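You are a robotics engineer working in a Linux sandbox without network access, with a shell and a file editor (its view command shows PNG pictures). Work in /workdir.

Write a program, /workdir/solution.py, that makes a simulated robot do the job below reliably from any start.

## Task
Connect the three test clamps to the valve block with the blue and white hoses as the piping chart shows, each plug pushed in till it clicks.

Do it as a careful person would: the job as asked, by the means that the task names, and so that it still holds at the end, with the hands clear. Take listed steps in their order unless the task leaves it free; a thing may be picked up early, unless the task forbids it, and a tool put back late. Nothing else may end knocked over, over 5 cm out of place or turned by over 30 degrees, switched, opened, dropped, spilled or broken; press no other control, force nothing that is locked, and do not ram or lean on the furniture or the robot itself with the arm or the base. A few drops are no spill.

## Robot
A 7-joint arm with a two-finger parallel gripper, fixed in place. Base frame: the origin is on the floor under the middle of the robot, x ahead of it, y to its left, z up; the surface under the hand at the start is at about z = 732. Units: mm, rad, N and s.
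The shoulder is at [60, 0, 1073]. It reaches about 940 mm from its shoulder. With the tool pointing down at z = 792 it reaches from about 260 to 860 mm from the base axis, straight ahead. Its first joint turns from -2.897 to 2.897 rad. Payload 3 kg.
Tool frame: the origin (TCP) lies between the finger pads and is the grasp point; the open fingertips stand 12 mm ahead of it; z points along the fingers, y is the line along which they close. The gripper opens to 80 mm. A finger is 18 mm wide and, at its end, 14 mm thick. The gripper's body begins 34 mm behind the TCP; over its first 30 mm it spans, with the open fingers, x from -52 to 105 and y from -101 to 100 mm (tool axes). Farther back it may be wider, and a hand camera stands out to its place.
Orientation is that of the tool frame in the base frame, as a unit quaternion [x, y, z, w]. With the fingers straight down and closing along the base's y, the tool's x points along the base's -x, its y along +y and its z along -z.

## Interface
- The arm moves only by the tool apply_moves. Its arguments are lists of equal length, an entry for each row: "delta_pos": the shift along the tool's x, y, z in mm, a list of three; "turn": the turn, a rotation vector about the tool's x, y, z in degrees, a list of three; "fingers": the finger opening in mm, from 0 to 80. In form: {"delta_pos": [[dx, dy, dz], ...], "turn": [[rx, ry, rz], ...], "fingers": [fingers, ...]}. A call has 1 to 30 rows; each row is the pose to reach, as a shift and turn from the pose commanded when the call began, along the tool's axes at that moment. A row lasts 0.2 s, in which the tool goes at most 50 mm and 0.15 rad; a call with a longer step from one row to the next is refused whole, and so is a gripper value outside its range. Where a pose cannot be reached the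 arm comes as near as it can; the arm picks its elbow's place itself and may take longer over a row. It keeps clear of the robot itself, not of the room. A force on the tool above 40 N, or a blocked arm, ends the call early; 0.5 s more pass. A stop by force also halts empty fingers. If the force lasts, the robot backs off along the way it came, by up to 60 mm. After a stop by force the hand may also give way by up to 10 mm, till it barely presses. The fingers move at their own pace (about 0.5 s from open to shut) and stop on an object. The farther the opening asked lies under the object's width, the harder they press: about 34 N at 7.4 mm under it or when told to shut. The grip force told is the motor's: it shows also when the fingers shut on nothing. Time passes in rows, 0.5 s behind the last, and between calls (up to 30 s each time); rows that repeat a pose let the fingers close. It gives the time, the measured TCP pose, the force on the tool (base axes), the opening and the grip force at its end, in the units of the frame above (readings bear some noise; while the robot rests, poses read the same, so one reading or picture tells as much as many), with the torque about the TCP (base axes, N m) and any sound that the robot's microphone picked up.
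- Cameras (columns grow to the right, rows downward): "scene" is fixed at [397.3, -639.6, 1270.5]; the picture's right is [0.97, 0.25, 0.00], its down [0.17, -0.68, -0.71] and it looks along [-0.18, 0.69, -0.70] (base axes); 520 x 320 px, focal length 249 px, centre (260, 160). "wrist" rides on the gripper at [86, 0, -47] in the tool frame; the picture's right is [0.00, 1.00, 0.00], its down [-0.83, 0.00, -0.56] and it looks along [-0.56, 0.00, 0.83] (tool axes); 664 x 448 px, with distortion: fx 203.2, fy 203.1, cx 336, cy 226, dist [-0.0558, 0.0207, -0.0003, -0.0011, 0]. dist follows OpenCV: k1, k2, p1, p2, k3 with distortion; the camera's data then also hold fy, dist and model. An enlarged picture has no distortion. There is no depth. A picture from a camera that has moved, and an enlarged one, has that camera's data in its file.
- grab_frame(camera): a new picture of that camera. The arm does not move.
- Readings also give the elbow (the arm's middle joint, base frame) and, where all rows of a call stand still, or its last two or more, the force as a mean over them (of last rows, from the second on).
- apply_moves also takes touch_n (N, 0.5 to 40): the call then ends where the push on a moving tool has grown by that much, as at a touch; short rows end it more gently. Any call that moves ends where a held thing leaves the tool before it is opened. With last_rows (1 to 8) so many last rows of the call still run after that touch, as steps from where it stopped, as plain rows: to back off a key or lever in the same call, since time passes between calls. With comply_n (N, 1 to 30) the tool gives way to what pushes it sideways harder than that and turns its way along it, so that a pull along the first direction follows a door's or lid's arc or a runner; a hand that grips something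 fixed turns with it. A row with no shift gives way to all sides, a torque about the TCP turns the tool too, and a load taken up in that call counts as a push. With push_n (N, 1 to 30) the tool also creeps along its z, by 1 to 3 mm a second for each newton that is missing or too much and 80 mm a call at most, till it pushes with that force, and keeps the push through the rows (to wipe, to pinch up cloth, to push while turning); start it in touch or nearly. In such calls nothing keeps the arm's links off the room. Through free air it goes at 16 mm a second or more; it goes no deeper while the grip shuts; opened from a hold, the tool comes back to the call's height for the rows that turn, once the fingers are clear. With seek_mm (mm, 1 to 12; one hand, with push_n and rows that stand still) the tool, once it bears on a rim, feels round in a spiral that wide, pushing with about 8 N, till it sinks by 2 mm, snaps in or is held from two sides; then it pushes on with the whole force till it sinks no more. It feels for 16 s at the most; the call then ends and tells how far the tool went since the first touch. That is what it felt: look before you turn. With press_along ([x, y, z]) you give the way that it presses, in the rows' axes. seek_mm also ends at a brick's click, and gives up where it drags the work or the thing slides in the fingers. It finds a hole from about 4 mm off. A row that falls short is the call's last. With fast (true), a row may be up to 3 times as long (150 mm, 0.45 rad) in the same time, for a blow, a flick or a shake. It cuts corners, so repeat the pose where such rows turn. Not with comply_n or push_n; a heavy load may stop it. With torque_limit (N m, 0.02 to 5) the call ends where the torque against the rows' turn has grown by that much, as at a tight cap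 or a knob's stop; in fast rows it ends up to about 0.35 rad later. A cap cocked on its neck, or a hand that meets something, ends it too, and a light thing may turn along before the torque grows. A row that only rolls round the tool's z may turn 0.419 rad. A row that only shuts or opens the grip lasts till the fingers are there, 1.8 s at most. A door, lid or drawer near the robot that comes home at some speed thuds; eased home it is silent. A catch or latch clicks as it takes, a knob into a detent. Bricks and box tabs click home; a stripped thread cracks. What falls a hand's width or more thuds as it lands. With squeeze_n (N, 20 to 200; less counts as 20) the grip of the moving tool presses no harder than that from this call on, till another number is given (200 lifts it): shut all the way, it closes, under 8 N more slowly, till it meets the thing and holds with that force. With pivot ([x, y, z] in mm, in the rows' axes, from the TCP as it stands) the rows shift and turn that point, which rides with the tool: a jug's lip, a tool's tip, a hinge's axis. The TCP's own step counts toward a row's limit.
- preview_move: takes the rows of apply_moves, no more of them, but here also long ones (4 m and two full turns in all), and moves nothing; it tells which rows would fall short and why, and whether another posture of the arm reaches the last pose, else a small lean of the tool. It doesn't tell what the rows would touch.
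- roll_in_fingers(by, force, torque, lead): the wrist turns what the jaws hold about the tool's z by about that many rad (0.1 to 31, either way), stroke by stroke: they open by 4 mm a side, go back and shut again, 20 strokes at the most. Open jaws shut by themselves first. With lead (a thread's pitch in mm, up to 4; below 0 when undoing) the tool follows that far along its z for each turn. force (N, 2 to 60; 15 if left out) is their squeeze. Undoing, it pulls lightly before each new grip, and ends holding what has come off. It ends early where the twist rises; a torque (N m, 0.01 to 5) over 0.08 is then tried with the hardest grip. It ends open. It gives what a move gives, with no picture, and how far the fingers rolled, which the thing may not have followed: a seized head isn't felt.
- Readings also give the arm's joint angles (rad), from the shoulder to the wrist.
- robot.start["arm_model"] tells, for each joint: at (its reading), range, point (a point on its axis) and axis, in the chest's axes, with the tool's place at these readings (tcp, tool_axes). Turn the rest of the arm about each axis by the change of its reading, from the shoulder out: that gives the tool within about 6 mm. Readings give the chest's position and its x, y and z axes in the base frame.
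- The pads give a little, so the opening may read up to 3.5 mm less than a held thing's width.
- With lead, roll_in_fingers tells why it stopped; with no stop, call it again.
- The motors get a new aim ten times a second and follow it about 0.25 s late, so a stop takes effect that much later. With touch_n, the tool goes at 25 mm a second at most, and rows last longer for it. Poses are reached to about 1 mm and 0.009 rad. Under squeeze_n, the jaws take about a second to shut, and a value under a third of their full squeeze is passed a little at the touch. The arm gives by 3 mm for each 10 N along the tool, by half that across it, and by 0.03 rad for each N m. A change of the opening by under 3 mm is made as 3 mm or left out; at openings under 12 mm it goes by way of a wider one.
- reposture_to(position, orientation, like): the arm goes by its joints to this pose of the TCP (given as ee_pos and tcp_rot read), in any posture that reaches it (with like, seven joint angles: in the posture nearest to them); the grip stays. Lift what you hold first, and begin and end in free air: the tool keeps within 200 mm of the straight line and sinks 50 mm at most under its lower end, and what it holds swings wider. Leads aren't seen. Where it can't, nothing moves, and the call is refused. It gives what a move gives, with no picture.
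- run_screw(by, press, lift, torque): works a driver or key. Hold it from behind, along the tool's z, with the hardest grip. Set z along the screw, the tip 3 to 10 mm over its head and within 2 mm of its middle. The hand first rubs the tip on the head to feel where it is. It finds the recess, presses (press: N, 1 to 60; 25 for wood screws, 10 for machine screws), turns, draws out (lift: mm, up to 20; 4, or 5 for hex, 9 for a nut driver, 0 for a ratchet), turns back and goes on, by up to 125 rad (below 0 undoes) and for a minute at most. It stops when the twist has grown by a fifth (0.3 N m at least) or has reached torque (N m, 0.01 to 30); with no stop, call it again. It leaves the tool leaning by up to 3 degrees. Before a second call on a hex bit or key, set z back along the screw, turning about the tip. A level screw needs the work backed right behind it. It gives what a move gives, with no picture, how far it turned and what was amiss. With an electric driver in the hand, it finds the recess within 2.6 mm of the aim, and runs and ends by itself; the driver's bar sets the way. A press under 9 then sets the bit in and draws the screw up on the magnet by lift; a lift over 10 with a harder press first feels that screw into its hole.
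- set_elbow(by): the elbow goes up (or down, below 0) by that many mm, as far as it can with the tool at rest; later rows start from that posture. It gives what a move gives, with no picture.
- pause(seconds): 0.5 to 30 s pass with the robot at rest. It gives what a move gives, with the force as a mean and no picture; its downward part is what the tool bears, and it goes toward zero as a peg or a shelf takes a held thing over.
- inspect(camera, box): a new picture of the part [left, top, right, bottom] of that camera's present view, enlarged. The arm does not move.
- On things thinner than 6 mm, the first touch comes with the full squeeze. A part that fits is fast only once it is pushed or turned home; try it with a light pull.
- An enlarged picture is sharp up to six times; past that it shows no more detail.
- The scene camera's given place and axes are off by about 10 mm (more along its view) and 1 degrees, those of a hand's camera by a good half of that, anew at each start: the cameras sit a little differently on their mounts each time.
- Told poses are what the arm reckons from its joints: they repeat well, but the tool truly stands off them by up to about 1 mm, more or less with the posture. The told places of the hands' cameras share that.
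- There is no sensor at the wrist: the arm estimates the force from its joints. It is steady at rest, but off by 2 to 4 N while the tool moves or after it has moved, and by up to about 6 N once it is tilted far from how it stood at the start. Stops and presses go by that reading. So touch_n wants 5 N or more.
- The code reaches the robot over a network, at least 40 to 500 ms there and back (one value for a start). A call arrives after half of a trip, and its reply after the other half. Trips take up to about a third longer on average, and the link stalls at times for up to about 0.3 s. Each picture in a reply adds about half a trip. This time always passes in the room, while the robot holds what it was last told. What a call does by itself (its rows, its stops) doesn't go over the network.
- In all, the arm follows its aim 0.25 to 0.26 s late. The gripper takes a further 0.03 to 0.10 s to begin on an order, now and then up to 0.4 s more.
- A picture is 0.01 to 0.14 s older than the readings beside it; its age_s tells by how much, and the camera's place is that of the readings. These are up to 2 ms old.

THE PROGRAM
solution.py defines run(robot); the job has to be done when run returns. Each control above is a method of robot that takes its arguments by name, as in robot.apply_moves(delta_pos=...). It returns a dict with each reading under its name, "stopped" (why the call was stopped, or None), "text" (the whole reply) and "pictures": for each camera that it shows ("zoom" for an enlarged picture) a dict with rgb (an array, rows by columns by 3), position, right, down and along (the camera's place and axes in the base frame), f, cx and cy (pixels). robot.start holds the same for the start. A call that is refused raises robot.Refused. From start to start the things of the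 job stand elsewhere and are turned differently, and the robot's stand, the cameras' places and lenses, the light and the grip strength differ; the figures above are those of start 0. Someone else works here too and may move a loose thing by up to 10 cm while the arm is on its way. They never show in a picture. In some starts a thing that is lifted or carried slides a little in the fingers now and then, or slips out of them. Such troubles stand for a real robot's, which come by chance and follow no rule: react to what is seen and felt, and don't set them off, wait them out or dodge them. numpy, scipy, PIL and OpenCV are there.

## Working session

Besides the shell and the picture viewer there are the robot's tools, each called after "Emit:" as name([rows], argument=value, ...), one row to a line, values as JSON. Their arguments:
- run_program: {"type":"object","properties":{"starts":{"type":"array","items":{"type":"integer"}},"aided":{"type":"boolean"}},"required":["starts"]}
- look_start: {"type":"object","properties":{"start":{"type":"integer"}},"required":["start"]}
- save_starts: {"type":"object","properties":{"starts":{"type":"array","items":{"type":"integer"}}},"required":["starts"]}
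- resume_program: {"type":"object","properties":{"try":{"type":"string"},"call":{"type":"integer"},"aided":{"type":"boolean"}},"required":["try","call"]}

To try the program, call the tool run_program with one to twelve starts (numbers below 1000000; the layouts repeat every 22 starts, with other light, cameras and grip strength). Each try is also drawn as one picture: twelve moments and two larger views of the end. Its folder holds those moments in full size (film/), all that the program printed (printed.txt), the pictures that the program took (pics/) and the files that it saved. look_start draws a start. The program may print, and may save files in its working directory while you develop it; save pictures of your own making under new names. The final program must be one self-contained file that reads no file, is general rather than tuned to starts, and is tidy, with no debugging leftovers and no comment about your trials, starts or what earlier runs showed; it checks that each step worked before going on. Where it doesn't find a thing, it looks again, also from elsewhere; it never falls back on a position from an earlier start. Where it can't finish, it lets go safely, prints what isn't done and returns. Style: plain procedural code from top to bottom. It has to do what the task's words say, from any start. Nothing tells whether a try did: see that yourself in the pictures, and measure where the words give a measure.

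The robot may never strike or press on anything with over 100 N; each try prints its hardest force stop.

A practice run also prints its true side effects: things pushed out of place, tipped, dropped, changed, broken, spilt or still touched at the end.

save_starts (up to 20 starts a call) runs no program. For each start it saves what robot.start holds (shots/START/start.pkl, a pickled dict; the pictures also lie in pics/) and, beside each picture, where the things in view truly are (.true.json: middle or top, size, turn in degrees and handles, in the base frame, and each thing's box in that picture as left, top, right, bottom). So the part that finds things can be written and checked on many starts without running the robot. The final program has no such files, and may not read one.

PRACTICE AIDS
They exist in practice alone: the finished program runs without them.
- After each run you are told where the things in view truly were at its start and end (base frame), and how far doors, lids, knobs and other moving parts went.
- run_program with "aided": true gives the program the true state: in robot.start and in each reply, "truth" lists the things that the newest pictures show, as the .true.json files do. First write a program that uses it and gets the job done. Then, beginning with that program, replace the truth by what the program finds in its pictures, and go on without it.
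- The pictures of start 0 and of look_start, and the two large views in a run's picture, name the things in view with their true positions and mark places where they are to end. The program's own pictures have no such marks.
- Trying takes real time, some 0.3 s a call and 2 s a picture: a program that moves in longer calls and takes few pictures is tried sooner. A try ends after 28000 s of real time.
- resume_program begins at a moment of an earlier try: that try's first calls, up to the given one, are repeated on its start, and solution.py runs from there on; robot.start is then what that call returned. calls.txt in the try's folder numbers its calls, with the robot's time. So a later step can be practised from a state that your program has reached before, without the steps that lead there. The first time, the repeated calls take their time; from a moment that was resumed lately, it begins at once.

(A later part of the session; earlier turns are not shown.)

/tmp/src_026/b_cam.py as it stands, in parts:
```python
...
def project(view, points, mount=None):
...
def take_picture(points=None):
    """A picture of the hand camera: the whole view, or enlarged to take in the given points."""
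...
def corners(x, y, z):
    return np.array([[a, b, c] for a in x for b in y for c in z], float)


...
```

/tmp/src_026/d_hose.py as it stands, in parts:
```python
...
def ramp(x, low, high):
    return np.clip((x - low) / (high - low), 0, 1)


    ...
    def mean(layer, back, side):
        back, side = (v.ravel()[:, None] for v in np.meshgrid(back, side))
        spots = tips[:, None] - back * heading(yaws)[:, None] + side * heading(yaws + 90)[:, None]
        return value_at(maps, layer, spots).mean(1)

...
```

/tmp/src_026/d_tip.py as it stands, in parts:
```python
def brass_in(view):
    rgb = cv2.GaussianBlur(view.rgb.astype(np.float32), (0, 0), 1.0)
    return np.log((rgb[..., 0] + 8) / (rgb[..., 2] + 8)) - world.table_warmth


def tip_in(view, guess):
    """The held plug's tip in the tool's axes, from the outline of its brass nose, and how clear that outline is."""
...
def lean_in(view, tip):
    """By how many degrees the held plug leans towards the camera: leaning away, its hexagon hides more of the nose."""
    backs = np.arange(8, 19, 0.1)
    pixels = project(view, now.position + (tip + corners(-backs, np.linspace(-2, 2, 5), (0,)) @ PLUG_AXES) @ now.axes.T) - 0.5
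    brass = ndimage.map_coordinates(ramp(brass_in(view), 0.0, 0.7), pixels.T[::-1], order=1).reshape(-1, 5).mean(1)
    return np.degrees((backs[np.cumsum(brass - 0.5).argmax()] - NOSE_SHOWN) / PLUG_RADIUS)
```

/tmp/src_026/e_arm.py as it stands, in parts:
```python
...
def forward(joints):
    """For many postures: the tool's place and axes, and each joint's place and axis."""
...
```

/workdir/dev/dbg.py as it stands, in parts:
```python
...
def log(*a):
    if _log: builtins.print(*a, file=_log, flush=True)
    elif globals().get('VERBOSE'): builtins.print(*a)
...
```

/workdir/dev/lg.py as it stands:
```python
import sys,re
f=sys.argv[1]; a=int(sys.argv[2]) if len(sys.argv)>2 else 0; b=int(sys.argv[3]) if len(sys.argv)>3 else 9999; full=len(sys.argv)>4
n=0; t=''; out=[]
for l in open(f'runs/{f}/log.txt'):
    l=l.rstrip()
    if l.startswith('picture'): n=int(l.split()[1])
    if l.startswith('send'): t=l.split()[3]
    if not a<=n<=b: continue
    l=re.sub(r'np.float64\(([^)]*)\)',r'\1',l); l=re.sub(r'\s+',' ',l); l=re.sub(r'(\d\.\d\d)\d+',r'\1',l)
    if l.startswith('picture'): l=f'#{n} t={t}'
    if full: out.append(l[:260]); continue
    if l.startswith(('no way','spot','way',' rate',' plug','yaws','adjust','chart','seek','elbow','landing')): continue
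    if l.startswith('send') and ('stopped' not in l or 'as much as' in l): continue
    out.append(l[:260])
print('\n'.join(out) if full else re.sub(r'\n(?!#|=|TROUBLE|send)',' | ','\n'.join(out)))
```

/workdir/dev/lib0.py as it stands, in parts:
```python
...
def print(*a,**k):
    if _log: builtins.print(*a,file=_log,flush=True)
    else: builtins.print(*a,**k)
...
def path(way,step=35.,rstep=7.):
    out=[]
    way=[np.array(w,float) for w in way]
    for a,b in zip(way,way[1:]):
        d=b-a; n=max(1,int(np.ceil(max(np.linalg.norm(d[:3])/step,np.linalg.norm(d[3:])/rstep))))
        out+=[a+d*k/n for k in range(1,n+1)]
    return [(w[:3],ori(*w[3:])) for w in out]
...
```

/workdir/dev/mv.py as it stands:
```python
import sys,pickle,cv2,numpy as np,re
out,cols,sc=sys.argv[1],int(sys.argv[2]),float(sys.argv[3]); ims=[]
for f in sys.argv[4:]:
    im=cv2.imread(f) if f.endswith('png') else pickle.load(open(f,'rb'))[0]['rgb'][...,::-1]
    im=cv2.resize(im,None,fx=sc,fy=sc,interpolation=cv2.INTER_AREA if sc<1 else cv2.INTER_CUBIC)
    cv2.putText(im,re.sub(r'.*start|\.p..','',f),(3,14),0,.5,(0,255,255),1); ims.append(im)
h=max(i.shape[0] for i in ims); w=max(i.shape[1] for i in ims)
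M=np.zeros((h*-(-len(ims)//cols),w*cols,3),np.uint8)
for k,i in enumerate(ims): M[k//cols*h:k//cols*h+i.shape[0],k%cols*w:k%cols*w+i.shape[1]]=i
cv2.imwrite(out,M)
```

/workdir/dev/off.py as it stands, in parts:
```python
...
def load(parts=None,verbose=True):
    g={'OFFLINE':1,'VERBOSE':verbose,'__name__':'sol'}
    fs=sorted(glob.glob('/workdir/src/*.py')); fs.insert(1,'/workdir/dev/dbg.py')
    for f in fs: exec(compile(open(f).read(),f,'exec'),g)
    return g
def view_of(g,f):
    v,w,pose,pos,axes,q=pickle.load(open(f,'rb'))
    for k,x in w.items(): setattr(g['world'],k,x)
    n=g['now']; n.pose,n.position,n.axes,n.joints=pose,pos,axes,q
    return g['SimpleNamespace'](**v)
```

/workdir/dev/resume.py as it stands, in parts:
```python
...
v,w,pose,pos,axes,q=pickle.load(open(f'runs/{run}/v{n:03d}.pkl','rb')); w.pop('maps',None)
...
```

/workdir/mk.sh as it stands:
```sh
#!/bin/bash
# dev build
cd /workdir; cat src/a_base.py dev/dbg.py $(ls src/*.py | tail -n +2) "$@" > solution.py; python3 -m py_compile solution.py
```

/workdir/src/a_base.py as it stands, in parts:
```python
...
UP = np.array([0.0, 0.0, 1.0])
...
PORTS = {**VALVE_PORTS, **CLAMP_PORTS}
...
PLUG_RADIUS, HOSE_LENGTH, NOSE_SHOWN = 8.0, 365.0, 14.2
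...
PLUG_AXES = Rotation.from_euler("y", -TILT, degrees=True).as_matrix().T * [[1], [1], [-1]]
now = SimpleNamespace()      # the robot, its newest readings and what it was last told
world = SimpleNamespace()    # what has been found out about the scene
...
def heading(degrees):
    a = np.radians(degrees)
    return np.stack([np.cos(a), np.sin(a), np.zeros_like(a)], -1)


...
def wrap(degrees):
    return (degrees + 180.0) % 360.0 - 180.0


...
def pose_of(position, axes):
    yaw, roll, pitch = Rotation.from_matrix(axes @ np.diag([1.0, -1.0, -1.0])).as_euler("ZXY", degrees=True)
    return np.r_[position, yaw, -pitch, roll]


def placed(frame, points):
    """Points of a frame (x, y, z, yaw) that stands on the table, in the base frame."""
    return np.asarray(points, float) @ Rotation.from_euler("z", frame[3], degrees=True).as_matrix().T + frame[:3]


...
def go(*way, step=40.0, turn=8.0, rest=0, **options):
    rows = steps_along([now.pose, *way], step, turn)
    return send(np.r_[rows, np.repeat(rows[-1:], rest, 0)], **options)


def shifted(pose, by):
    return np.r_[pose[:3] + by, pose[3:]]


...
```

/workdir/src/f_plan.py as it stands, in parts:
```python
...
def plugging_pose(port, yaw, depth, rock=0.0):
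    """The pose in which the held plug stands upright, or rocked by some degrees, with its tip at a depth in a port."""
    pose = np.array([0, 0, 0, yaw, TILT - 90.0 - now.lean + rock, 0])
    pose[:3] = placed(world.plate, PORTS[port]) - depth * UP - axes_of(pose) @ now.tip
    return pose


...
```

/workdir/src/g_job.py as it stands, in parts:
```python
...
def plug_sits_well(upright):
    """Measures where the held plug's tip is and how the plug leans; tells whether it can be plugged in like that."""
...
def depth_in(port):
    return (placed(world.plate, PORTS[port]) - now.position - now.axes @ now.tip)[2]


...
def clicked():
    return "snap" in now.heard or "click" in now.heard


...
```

View /workdir/v/a.png

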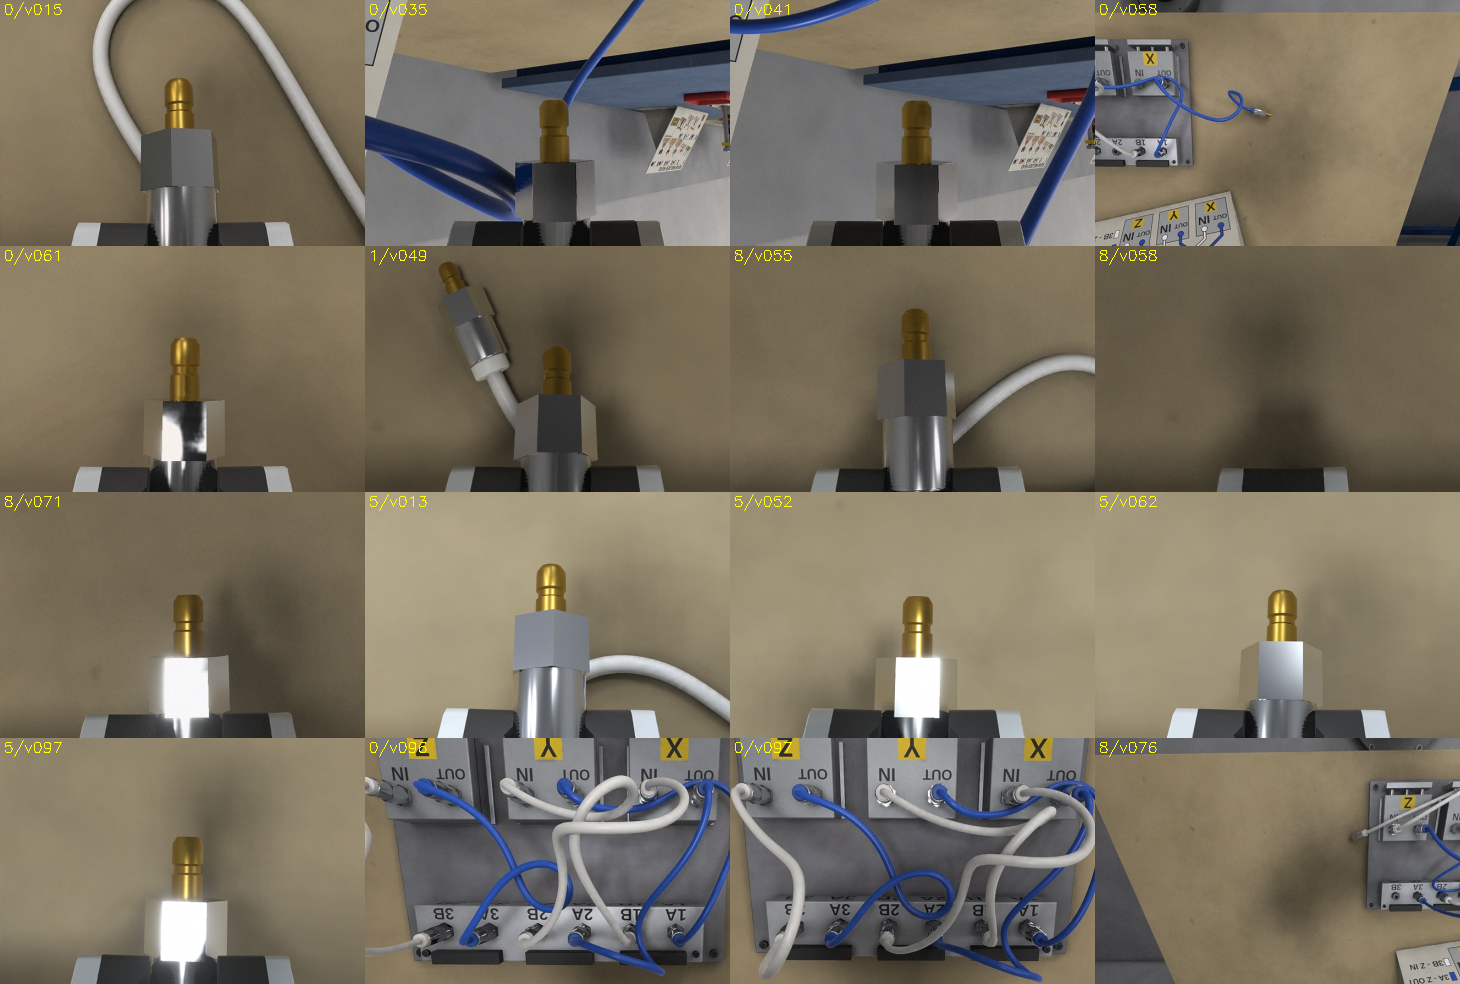

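```bash
cd /workdir && cat > dev/t15.py <<'E'
import sys,re,glob; sys.path.insert(0,'dev'); from off import *
g=load(verbose=False); globals().update(g)
num=lambda s:np.array([float(x) for x in re.findall(r'-?\d+\.?\d*',s)])
for d in sys.argv[1:]:
    view_of(g,f'runs/{d}/v010.pkl'); L=open(f'runs/{d}/log.txt').read().split('\n'); pic=0; fresh=False
    for i,l in enumerate(L):
        if l.startswith('picture'): pic=int(l.split()[1]); fresh=True
        if l.startswith('depth') and 'rock' in l and fresh:
            fresh=False; s=L[i-1]; to=num(s.split('to')[1].split('err')[0]); q=num(s.split(' q ')[1].split(']')[0])
            tcp,tool,_,_=forward(q[None]); p=pose_of(tcp[0],tool[0]); j=i; n=0; peak=0
            while not L[j].startswith('picture'):
                if L[j].startswith('depth') and 'rock' in L[j]:
                    n+=1
                    if 'snap' in L[j]: break
                    peak=num(L[j].split('[')[1].split(']')[0])[2]
                j+=1
            ports=placed(world.plate,list(PORTS.values())); k=np.linalg.norm((ports-to[:3])[:,:2],axis=1).argmin()
            print(d[-1],pic,list(PORTS)[k],'yaw %.0f'%((to[3]-world.plate[3])%360),'orient err',wrap(p[3:]-to[3:]).round(1),'q',q,'n',n,'peak',peak,'SNAP' if 'snap' in L[j] else '')
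E
python3 dev/t15.py 027_start0 027_start5; python3 - <<'E'
import pickle; w=pickle.load(open('/workdir/runs/027_start0/v010.pkl','rb'))[1]; print(w['arm'].low,w['arm'].high)
E
```

```text
0 11 1A yaw 245 orient err [-0.3 -0.3 -0.3] q [ 0.03  0.51  0.09  2.17  1.53  0.59 -2.42] n 3 peak 16.0 SNAP
0 19 Y OUT yaw 290 orient err [ 0.5 -0.5  0.2] q [-0.2   0.39  0.02  2.32  0.75  1.03 -2.71] n 4 peak 23.0 SNAP
0 23 1B yaw 245 orient err [ 0.6 -0.4  0.3] q [-0.27  0.53  0.3   2.18  1.37  0.55 -2.43] n 2 peak 18.0 SNAP
0 30 Y IN yaw 290 orient err [ 0.2 -0.2  0.6] q [-0.3   0.41  0.03  2.28  0.68  1.06 -2.73] n 2 peak 19.0 SNAP
0 35 X OUT yaw 235 orient err [-0.3 -0.4 -0.3] q [-0.21  0.28  0.44  2.56  2.11  0.46 -2.82] n 7 peak 22.0 
0 36 X OUT yaw 235 orient err [ 0.5 -0.8  0.1] q [-0.18  0.29  0.39  2.56  2.11  0.51 -2.85] n 7 peak 25.0 
0 37 X OUT yaw 235 orient err [ 0.3 -0.3  0. ] q [-0.18  0.29  0.4   2.56  2.11  0.48 -2.84] n 7 peak 24.0 
0 41 X OUT yaw 235 orient err [-0.1 -0.5 -0.3] q [ 0.53  0.26 -0.29  2.58  2.08  0.62 -2.68] n 7 peak 25.0 
0 42 X OUT yaw 235 orient err [-0.9 -0.4 -0.2] q [ 0.51  0.26 -0.27  2.58  2.1   0.61 -2.69] n 7 peak 25.0 
0 43 X OUT yaw 235 orient err [-0.  -0.4  0.1] q [ 0.49  0.26 -0.25  2.58  2.09  0.61 -2.7 ] n 7 peak 27.0 
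0 55 X OUT yaw 295 orient err [ 0.  -0.8  0. ] q [ 0.05  0.42  0.02  2.29  0.91  1.04 -2.67] n 7 peak 23.0 
0 56 X OUT yaw 295 orient err [ 0.5 -0.8 -0.2] q [ 0.03  0.44  0.03  2.28  0.9   1.05 -2.68] n 7 peak 24.0 
0 57 X OUT yaw 295 orient err [-0.4 -0.2  0. ] q [ 0.01  0.45  0.04  2.28  0.91  1.04 -2.69] n 2 peak 16.0 SNAP
0 66 2A yaw 245 orient err [ 0.  -0.8  0.1] q [-0.28  0.52  0.18  2.17  1.33  0.67 -2.45] n 4 peak 20.0 SNAP
0 72 X IN yaw 290 orient err [ 0.4 -0.5  0.1] q [ 0.61  0.49 -0.65  2.31  1.11  1.22 -2.81] n 5 peak 21.0 SNAP
0 77 2B yaw 245 orient err [ 0.1 -0.5  0.1] q [-0.04  0.54 -0.16  2.14  1.37  0.83 -2.48] n 3 peak 17.0 SNAP
0 81 Z OUT yaw 200 orient err [-0.8 -0.4  0.3] q [ 0.    0.23 -0.28  2.62  2.22  0.58 -2.74] n 3 peak 21.0 SNAP
0 86 3A yaw 255 orient err [-0.1  0.2  0.4] q [-0.74  0.63  0.44  2.05  0.76  0.75 -2.31] n 2 peak 14.0 SNAP
0 91 Z IN yaw 205 orient err [ 0.  -0.4 -0. ] q [-0.66  0.27  0.2   2.57  1.94  0.61 -2.77] n 4 peak 24.0 SNAP
0 95 3B yaw 230 orient err [ 0.1 -0.4  0.3] q [-0.89  0.63  0.55  2.14  1.13  0.51 -2.37] n 2 peak 16.0 SNAP
5 10 1A yaw 245 orient err [ 1.  -0.6  0. ] q [ 0.37  0.32  0.06  2.5   2.1   0.54 -2.75] n 4 peak 25.0 SNAP
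5 17 Y OUT yaw 305 orient err [-0.3 -0.3  0.2] q [ 0.59  0.18 -0.45  2.72  0.96  0.94 -2.9 ] n 2 peak 17.0 SNAP
5 21 1B yaw 250 orient err [-0.8 -0.3  0.4] q [-0.04  0.3   0.35  2.53  1.85  0.47 -2.71] n 4 peak 23.0 SNAP
5 25 Y IN yaw 305 orient err [-0.2  0.1  0.2] q [ 0.51  0.14 -0.49  2.74  0.83  0.92 -2.9 ] n 4 peak 25.0 SNAP
5 36 X OUT yaw 245 orient err [ 0.1 -0.2  0.1] q [ 0.51  0.1   0.14  2.8   2.5   0.54 -2.95] n 4 peak 25.0 SNAP
5 40 2A yaw 245 orient err [ 0.4 -0.7 -0.1] q [ 0.86  0.32 -0.69  2.62  1.89  0.82 -2.67] n 4 peak 11.0 
5 41 2A yaw 245 orient err [-0.  -0.5 -0.3] q [ 0.87  0.33 -0.68  2.62  1.9   0.79 -2.66] n 4 peak 23.0 SNAP
5 46 X IN yaw 240 orient err [-0.5 -0.3  0.2] q [ 0.17  0.05  0.38  2.86  2.48  0.47 -2.94] n 4 peak 25.0 SNAP
5 69 X IN yaw 290 orient err [-0.4 -0.3  0.4] q [ 0.58  0.14 -0.23  2.76  1.35  0.81 -2.81] n 2 peak 18.0 SNAP
5 73 2B yaw 300 orient err [-0.1 -0.1  0.3] q [ 0.36  0.42 -0.39  2.33  0.88  1.08 -2.82] n 4 peak 25.0 SNAP
[-2.86234 -1.72788 -2.86234  0.10472 -2.86234 -0.57596 -3.64774] [2.86234 1.72788 2.86234 3.03687 2.86234 3.12414 2.07694]
```

```bash
cd /workdir && cat > /tmp/x1.txt <<'E'
port="X OUT"; yaw=now.pose[3]; plug_sits_well(True); now.heard=""
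H=np.c_[heading(yaw),heading(yaw+90),UP]
go(*[plugging_pose(port, yaw, depth) for depth in (-25.0, -15.0, -6.0)], step=25.0, rest=2)
free=now.force; t0=np.array(now.reply["ft_torque"])
def show(tag): print(tag,"d %.1f"%depth_in(port),"F",((now.force-free)@H).round(1),"T",((np.array(now.reply["ft_torque"])-t0)@H).round(2),"off",((now.position-plugging_pose(port,yaw,0)[:3])@H)[:2].round(1),"w",now.width,now.reply["grip_force"],now.heard)
go(plugging_pose(port, yaw, 8.0), step=4.0, touch_n=7); show("touch")
off=(now.position - plugging_pose(port, yaw, 0.0)[:3]) * (1, 1, 0)
go(shifted(plugging_pose(port, yaw, 15.5), off), step=4.0, rest=2); show("push")
go(shifted(plugging_pose(port, yaw, 17), off), step=4.0, rest=2); show("push")
for d in ((0,1.5),(0,-1.5),(1.5,0),(-1.5,0),(0,3),(0,-3),(3,0),(-3,0)):
    go(shifted(plugging_pose(port, yaw, 17), off+H[:,:2]@d), step=1.0, rest=2); show(str(d))
    if clicked(): break
E
python3 dev/resume.py 027_start0 35 "$(cat /tmp/x1.txt)"
```

```text
158 346.8 s inspect
```

Emit:
resume_program(try="027_start0", call=158)

```text
start 0: the program ran to its end; ended at 370 s after 14 calls; force stops 0; side effects: blue line a is still touched; white line is still touched; blue line is still touched; picture: runs/028_start0/film.png
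truly, at the start (base frame, mm): blue test hose middle [443.0, 248.0, 724.0]; blue hose plug middle [557.0, 248.0, 728.0], turned 170.0 degrees; blue hose plug middle [549.0, 207.0, 728.0], turned 170.0 degrees; blue test hose middle [443.0, 411.0, 725.0]; blue hose plug middle [542.0, 467.0, 728.0], turned -162.0 degrees; blue hose plug middle [554.0, 429.0, 729.0], turned -62.0 degrees; blue test hose middle [706.0, -250.0, 729.0]; blue hose plug middle [807.0, -201.0, 728.0], turned 162.0 degrees; blue hose plug middle [793.0, -241.0, 728.0], turned 156.0 degrees; white test hose middle [575.0, 394.0, 724.0]; white hose plug middle [677.0, 344.0, 728.0], turned 144.0 degrees; white hose plug middle [652.0, 310.0, 728.0], turned 144.0 degrees; white test hose middle [579.0, -260.0, 724.0]; white hose plug middle [688.0, -227.0, 728.0], turned -172.0 degrees; white hose plug middle [692.0, -268.0, 728.0], turned -176.0 degrees; white test hose middle [641.0, -385.0, 724.0]
truly, at the end (base frame, mm): blue test hose middle [557.0, 236.0, 794.0]; blue hose plug middle [488.0, 143.0, 799.0], turned 177.0 degrees; blue test hose middle [533.0, 119.0, 820.0]; blue hose plug middle [622.0, 124.0, 783.0], turned 51.0 degrees; blue hose plug middle [488.0, 24.0, 794.0], turned 127.0 degrees; blue test hose middle [706.0, -250.0, 729.0]; blue hose plug middle [807.0, -201.0, 728.0], turned 162.0 degrees; blue hose plug middle [793.0, -241.0, 728.0], turned 156.0 degrees; white test hose middle [562.0, 34.0, 843.0]; white hose plug middle [622.0, 76.0, 783.0], turned -115.0 degrees; white hose plug middle [488.0, -24.0, 794.0], turned -129.0 degrees; white test hose middle [579.0, -260.0, 724.0]; white hose plug middle [688.0, -227.0, 728.0], turned -172.0 degrees; white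 hose plug middle [692.0, -268.0, 728.0], turned -176.0 degrees; white test hose middle [641.0, -385.0, 724.0]; white hose plug middle [754.0, -385.0, 728.0], turned 169.0 degrees
touch d 3.7 F [1.2 1.9 0.8] T [ 0.05 -0.17  0.04] off [-0.2  0.3] w 14.4 34.1 
push d 8.8 F [ 1.2  1.1 20.8] T [ 0.04 -0.12  0.12] off [-0.7  0.4] w 14.4 34.0 
push d 9.0 F [ 1.9  0.2 25.6] T [ 0.03 -0.08  0.13] off [-0.7  0.6] w 14.4 34.3 
(0, 1.5) d 9.2 F [ 2.  -2.6 25.8] T [-0.03 -0.04  0.15] off [-0.6  0.9] w 14.4 33.7 
(0, -1.5) d 9.3 F [ 1.1  3.1 22.1] T [ 0.13 -0.02  0.06] off [-0.6  0.5] w 14.4 34.6 
(1.5, 0) d 9.3 F [-1.4  0.3 22.7] T [0.06 0.03 0.11] off [-0.5  0.5] w 14.4 33.9 
(-1.5, 0) d 9.3 F [ 4.7  0.4 23.1] T [ 0.07 -0.05  0.1 ] off [-0.7  0.6] w 14.4 34.3 
(0, 3) d 9.3 F [ 2.8 -6.  24.9] T [-0.1  -0.05  0.15] off [-0.6  1.1] w 14.4 34.6 
(0, -3) d 9.5 F [ 1.3  6.7 21. ] T [0.18 0.05 0.09] off [-0.6 -0.2] w 14.4 33.7 
(3, 0) d 9.8 F [-2.5 -0.1 21.5] T [0.1  0.17 0.1 ] off [0.4 0.3] w 14.4 33.7 
(-3, 0) d 10.0 F [ 8.1 -0.1 23.2] T [0.09 0.03 0.08] off [-0.3  0.4] w 14.4 33.9
```

```bash
cd /workdir && head -7 /tmp/x1.txt > /tmp/x2.txt && cat >> /tmp/x2.txt <<'E'
for d in (17,18,19,20,21):
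    go(shifted(plugging_pose(port, yaw, d), off), step=1.0, rest=2); show(str(d))
    if clicked(): break
take_picture(now.position + (now.tip + corners((-30, 18), (-24, 24), (-22, 18))) @ now.axes.T)
E
python3 dev/resume.py 027_start0 35 "$(cat /tmp/x2.txt)"
```

```text
158 346.8 s inspect
```

Emit:
resume_program(try="027_start0", call=158)

```text
start 0: the program ran to its end; ended at 361 s after 10 calls; force stops 0; side effects: blue line a is still touched; white line is still touched; blue line is still touched; picture: runs/029_start0/film.png
truly, at the start (base frame, mm): blue test hose middle [443.0, 248.0, 724.0]; blue hose plug middle [557.0, 248.0, 728.0], turned 170.0 degrees; blue hose plug middle [549.0, 207.0, 728.0], turned 170.0 degrees; blue test hose middle [443.0, 411.0, 725.0]; blue hose plug middle [542.0, 467.0, 728.0], turned -162.0 degrees; blue hose plug middle [554.0, 429.0, 729.0], turned -62.0 degrees; blue test hose middle [706.0, -250.0, 729.0]; blue hose plug middle [807.0, -201.0, 728.0], turned 162.0 degrees; blue hose plug middle [793.0, -241.0, 728.0], turned 156.0 degrees; white test hose middle [575.0, 394.0, 724.0]; white hose plug middle [677.0, 344.0, 728.0], turned 144.0 degrees; white hose plug middle [652.0, 310.0, 728.0], turned 144.0 degrees; white test hose middle [579.0, -260.0, 724.0]; white hose plug middle [688.0, -227.0, 728.0], turned -172.0 degrees; white hose plug middle [692.0, -268.0, 728.0], turned -176.0 degrees; white test hose middle [641.0, -385.0, 724.0]
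truly, at the end (base frame, mm): blue test hose middle [557.0, 236.0, 794.0]; blue hose plug middle [488.0, 143.0, 799.0], turned 177.0 degrees; blue test hose middle [533.0, 120.0, 820.0]; blue hose plug middle [622.0, 124.0, 783.0], turned 51.0 degrees; blue hose plug middle [488.0, 24.0, 794.0], turned 127.0 degrees; blue test hose middle [706.0, -250.0, 729.0]; blue hose plug middle [807.0, -201.0, 728.0], turned 162.0 degrees; blue hose plug middle [793.0, -241.0, 728.0], turned 156.0 degrees; white test hose middle [562.0, 34.0, 844.0]; white hose plug middle [622.0, 76.0, 783.0], turned -115.0 degrees; white hose plug middle [488.0, -24.0, 794.0], turned -129.0 degrees; white test hose middle [579.0, -260.0, 724.0]; white hose plug middle [688.0, -227.0, 728.0], turned -172.0 degrees; white hose plug middle [692.0, -268.0, 728.0], turned -176.0 degrees; white test hose middle [641.0, -385.0, 724.0]; white hose plug middle [754.0, -385.0, 728.0], turned 169.0 degrees
touch d 4.2 F [1.4 1.  1.3] T [ 0.01 -0.21  0.02] off [-0.2  0.2] w 14.4 34.4 
17 d 9.2 F [ 2.4  0.3 23.3] T [0.18 0.11 0.08] off [-0.3  0.6] w 14.4 33.8 
18 d 9.4 F [ 2.6  0.1 26. ] T [0.18 0.15 0.07] off [-0.4  0.6] w 14.4 33.6 
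19 d 9.7 F [ 2.9 -0.2 28.6] T [0.16 0.16 0.08] off [-0.4  0.7] w 14.4 33.9 
20 d 10.1 F [ 3.3 -0.9 31.9] T [0.13 0.2  0.1 ] off [-0.4  0.7] w 14.4 34.6 
21 d 10.1 F [ 3.2 -0.9 32.2] T [0.13 0.2  0.08] off [-0.5  0.8] w 14.4 34.1
```

```bash
cd /workdir && ls runs/029_start0 | head -20; python3 dev/mv.py v/a.png 2 1.1 runs/029_start0/v001.pkl runs/029_start0/v002.pkl
```

```text
calls.txt
film
film.png
log.txt
n001.pkl
n002.pkl
pics
printed.txt
solution.py
v001.pkl
v002.pkl
```

View /workdir/v/a.png

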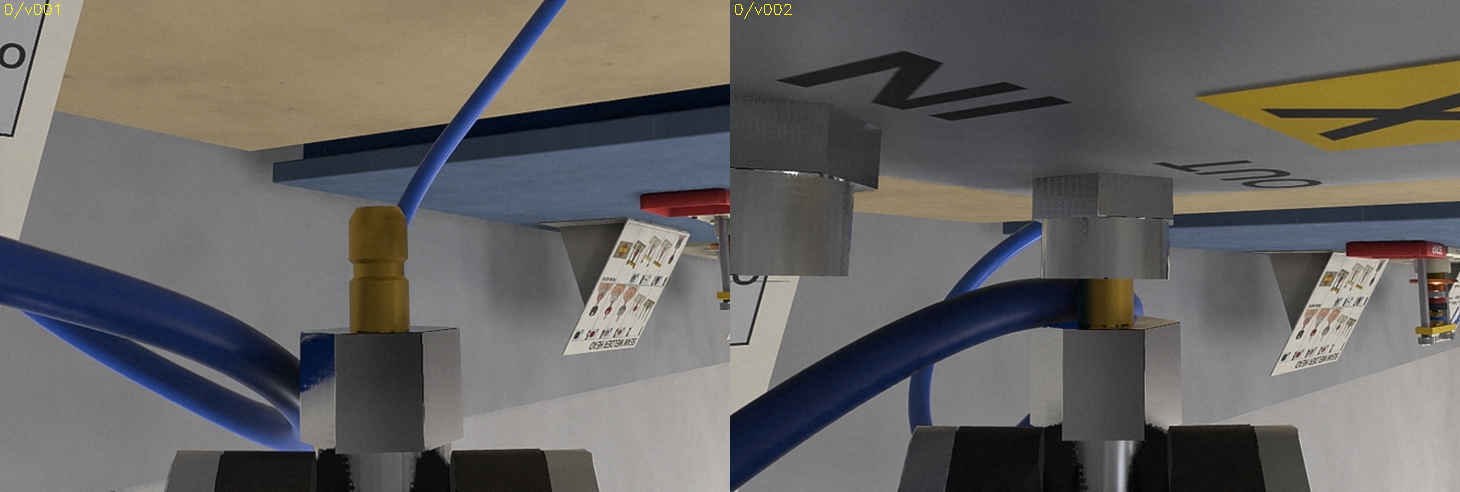

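```bash
cd /workdir && cat > dev/f.sh <<'E'
python3 dev/lg.py $1 $2 $3 f | grep -v "^ rate\|^ plug\|^way\|^yaws" | sed 's/q \[[^]]*\]//; s/stopped in row [0-9]*: the force on the tool//; s/; the commanded.*//; s/\(\.[0-9]\)[0-9]/\1/g; s/ changed by as much as was asked/TOUCH/' | cut -c1-${4:-150}
E
chmod +x dev/f.sh; dev/f.sh 027_start5 49 49 | head -14; echo; dev/f.sh 027_start0 50 50 | head -9; echo;  dev/f.sh 027_start8 31 31 | head -9; echo; dev/f.sh 027_start8 76 76 | head -6;  python3 dev/mv.py v/a.png 4 0.55 runs/027_start0/v0{44,45,46,50}.pkl runs/027_start8/v0{63,64,65,66}.pkl runs/027_start5/v0{47,50,53,59}.pkl
```

```text
#49 t=537.0
held 45.7 -0.8 -3.2 (-9.0) lean -6.9 clear 0.8 width 14.1
TROUBLE the plug was taken badly
spot [-80. 360. 16.3] 0.1
send 30 t 545.6 to [359.0 443.4 791.7 189.5 47. 0. ] err [-1.0 0.2 0.9 ] F [-1. -0.1 -1.5] w 14.1 
send 19 t 549.8 to [325.0 460.3 752.1 92.7 47. 0. ] err [ 35.4 -44.3 37.6] F [ 5. -9.5 -0.6] w 14.1   passed its limit at 67 N (the readings are from 
send 3 t 552.3 to [360.5 416. 789.8 106.8 50.6 1.6] err [ 1.8 -6. -0.5] F [ 1.0 -0.2 0.0] w 29.1 
send 5 t 554.4 to [367.1 397.7 810.8 106.8 50.6 1.6] err [-0.6 4.8 0.6] F [0.3 1.9 0.3] w 29.1 
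===== X IN 2B white X IN
send 17 t 558.6 to [ 497.1 370.3 1125.4 179.9 22. 0. ] err [1.2 6.6 0.3] F [-0.9 0.3 0.2] w 29.1  thud
elbow 560.2 [0.5 0.2 0.0 1.5 0.2 1.6 0.6] [0.3 0.0 0.1] None

#50 t=779.4
spot [ 80. 340. 16.3] 0.0
aside [ 13.8 407.0 15. ] 324.7 0.7 to [ 80. 340. 18.]
send 29 t 787.1 to [567.5 407.0 760.4 325. 0. 0. ] err [-0.7 0.3 -0.9] F [0.1 1. 0.4] w 39.2 
send 4 t 788.7 to [567.5 407.0 735.4 325. 0. 0. ] err [-1.5 1.1 -0.9] F [-0.2 0.1 -0.3] w 39.2 
send 3 t 790.2 to [567.5 407.0 735.4 325. 0. 0. ] err [-1.4 1.0 -0.7] F [-0.2 0.0 -0.2] w 15.2 
send 17 t 794.2 to [634.0 340.3 738.4 246.1 0. 0. ] err [-0.9 0.8 9.5] F [0.3 0.6 1.8] w 15.2   passed its limit at 40 N (the readings are from after 
TROUBLE the hose could not be moved aside
send 3 t 797.0 to [ 633.1 341.2 748. -113.1 0.0 0.1 ] err [-0.1 -0.1 0. ] F [-0.0 0.2 0.8] w 29.2 

#31 t=393.6
spot [ 40. 350. 16.3] 0.0
aside [ 52.1 249.5 13. ] -3.7 1.3 to [ 40. 350. 16.]
send 30 t 402.3 to [658.1 249.5 758.8 -4. 0. 0. ] err [-1.4 -1.7 -2.4] F [ 0.6 -1.2 0.7] w 39.4 
send 4 t 404.2 to [658.1 249.5 733.8 -4. 0. 0. ] err [-1.7 -1.3 -1.4] F [-2. -3.4 2.1] w 39.2 
send 3 t 405.4 to [658.1 249.5 733.8 -4. 0. 0. ] err [-1.6 -1.6 -1.5] F [-2.7 -3.6 5.8] w 29.8   passed its limit at 40 N (the readings are from after
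send 14 t 409.1 to [646.4 350.0 736.8 50.1 0. 0. ] err [-0.0 -0.2 0.1] F [ 0.9 -0.6 0.2] w 4.3 
send 3 t 410.8 to [646.4 350.0 736.8 50.1 0. 0. ] err [ 0.0 -0.2 0.0] F [ 0.9 -0.5 0.1] w 29.3 
send 2 t 412.1 to [646.4 350.0 796.8 50.1 0. 0. ] err [-0.2 0.2 -0.0] F [0.8 0.1 1.1] w 29.3 

#76 t=1048.3
doubts [1.2]
spot [ 50. -360. 16.3] 0.0
no way miss 7.5e-05 [(-2, 74, 1.4), (-2, 73, 1.4), (-2, 73, 1.4), (-2, 74, 1.4), (-2, 73, 1.4)]
no way miss 7.5e-05 [(-5, 74, 1.4), (-5, 73, 1.4), (-5, 74, 1.4), (-5, 75, 1.4), (-5, 73, 1.4)]
no way miss 7.5e-05 [(-3, 70, 1.4), (-3, 70, 1.4), (-3, 70, 1.4), (-3, 69, 1.4), (-3, 70, 1.4)]
```

View /workdir/v/a.png

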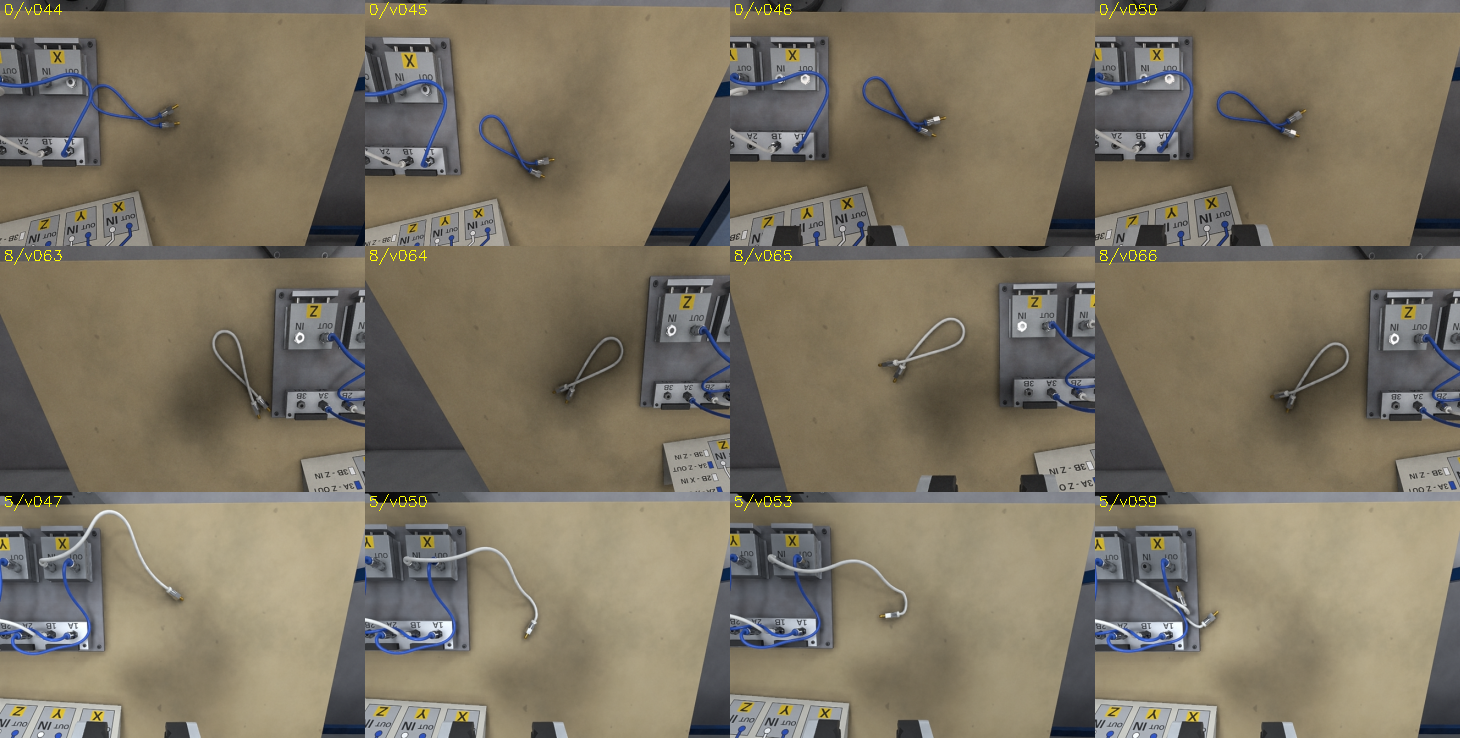

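```bash
cd /workdir && python3 dev/lg.py 027_start8 74 76 f | grep "^yaws\|^no way\|^landing\|^way\|^spot\|^ plug" | cut -c1-200 | uniq | tail -n +1 | awk 'NR<5 || !/no way miss 7/' ; grep -h "^yaws" -A2 runs/027_start[018]/log.txt | grep "^send" | awk '{print $9}' | tr '\n' ' '; cat > dev/t16.py <<'E'
import sys; sys.path.insert(0,'dev'); from off import *
g=load(verbose=False); globals().update(g)
def lean2(view, tip):
    backs = np.arange(8, 19, 0.1)
    pixels = project(view, now.position + (tip + corners(-backs, np.linspace(-2.5, 2.5, 7), (0,)) @ PLUG_AXES) @ now.axes.T) - 0.5
    brass = ndimage.map_coordinates(ramp(brass_in(view), 0.0, 0.7), pixels.T[::-1], order=1).reshape(-1, 7)
    light = ndimage.map_coordinates(view.rgb[...,2].astype(float), pixels.T[::-1], order=1).reshape(-1, 7)
    b=np.sort(brass,1)[:,-3:].mean(1)
    return np.degrees((backs[np.cumsum(b - 0.5).argmax()] - NOSE_SHOWN) / PLUG_RADIUS), (light>235).mean()
import re,glob
D=[]
for d in sorted(glob.glob('runs/027_*')):
    pic=0
    for l in open(d+'/log.txt'):
        if l.startswith('picture'): pic=int(l.split()[1])
        if l.startswith('held') and not (d[-1]=='5' and pic>80 and pic!=97):
            v=view_of(g,f'{d}/v{pic:03d}.pkl'); t,c=tip_in(v,pickle.load(open(f'{d}/n{pic:03d}.pkl','rb'))[0]); a=lean_in(v,t); b,gl=lean2(v,t); D.append(b-a)
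            if abs(b-a)>2.5 or gl>.1 or a<-15: print(d[-1],pic,'old %.1f new %.1f glare %.2f'%(a,b,gl))
print(np.percentile(D,[10,50,90]))
E
python3 dev/t16.py
```

```text
landing -75.0 [0.77 0.42 0.13 0.1 0.07 0.03 0. 0.03 0.07 0.1 0.13 0.17 0.2 ]
yaws [[205.0, 8.6, 1.7], [190.0, 8.7, 2.2], [220.0, 9.5, 2.2], [175.0, 9.6, 2.7], [235.0, 9.7, 2.7]]
way 3 of 108 cost 5.6 step 0.19 margin 0.50 ends [-1.03 0.45 0.65 2.4 1.94 0.38 -2.81]
way 11 of 12 cost 4.4 step 0.26 margin 0.36 ends [-1.09 0.43 0.91 1.46 -0.37 1.61 -0.16]
 plug white [ -48.96 -225.57 8. ] yaw -70 score 2.0 len 180 False inf
spot [ 50. -360. 16.3] 0.04
spot [-130. -380. 16.3] 0.50
yaws [[265.0, 8.3, 0.3], [170.0, 9.1, 3.3], [280.0, 5.0, 4.8], [185.0, 4.9, 6.4]]
no way miss 0.03 []
way 0 of 12 cost 0.1 step 0.02 margin 1.27 ends [-0.36 0.3 -0.02 1.47 -0.06 1.55 -0.36]
1055.47 -69.72 1140.44 -69.72 1140.44 1140.44 1140.44 958.09 956.78 1310.44 245.28 1093.92 955.44 1140.44 955.44 1140.28 -70.04 1140.28 254.96 1140.28 955.28 1276.14 962.03 997.13 955.28 1140.28 955.28 1140.87 229.78 1140.87 955.87 1066.93 244.78 1261.6 957.2 1089.78 955.87 1140.87 0 15 old -19.3 new -19.3 glare 0.00
0 29 old -7.9 new -6.4 glare 0.23
1 13 old -4.3 new -3.6 glare 0.17
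1 22 old -12.2 new -8.6 glare 0.37
1 27 old -6.4 new -6.4 glare 0.22
1 44 old -7.2 new -5.7 glare 0.30
1 49 old -20.8 new -20.1 glare 0.00
1 56 old -7.2 new -5.7 glare 0.18
5 13 old -27.9 new -25.8 glare 0.00
5 20 old -10.7 new -10.0 glare 0.15
5 32 old -8.6 new -8.6 glare 0.18
5 35 old -10.7 new -10.7 glare 0.22
5 52 old -26.5 new -15.0 glare 0.51
5 55 old -25.8 new -18.6 glare 0.60
5 62 old -19.3 new -19.3 glare 0.04
5 97 old -31.5 new -24.4 glare 0.43
8 18 old -5.0 new -4.3 glare 0.21
8 47 old -2.1 new -1.4 glare 0.11
8 51 old -6.4 new -5.7 glare 0.26
8 55 old -18.6 new -17.9 glare 0.00
8 58 old -44.4 new -44.4 glare 0.00
8 71 old -34.4 new -25.8 glare 0.43
[0.   0.   0.72]
```

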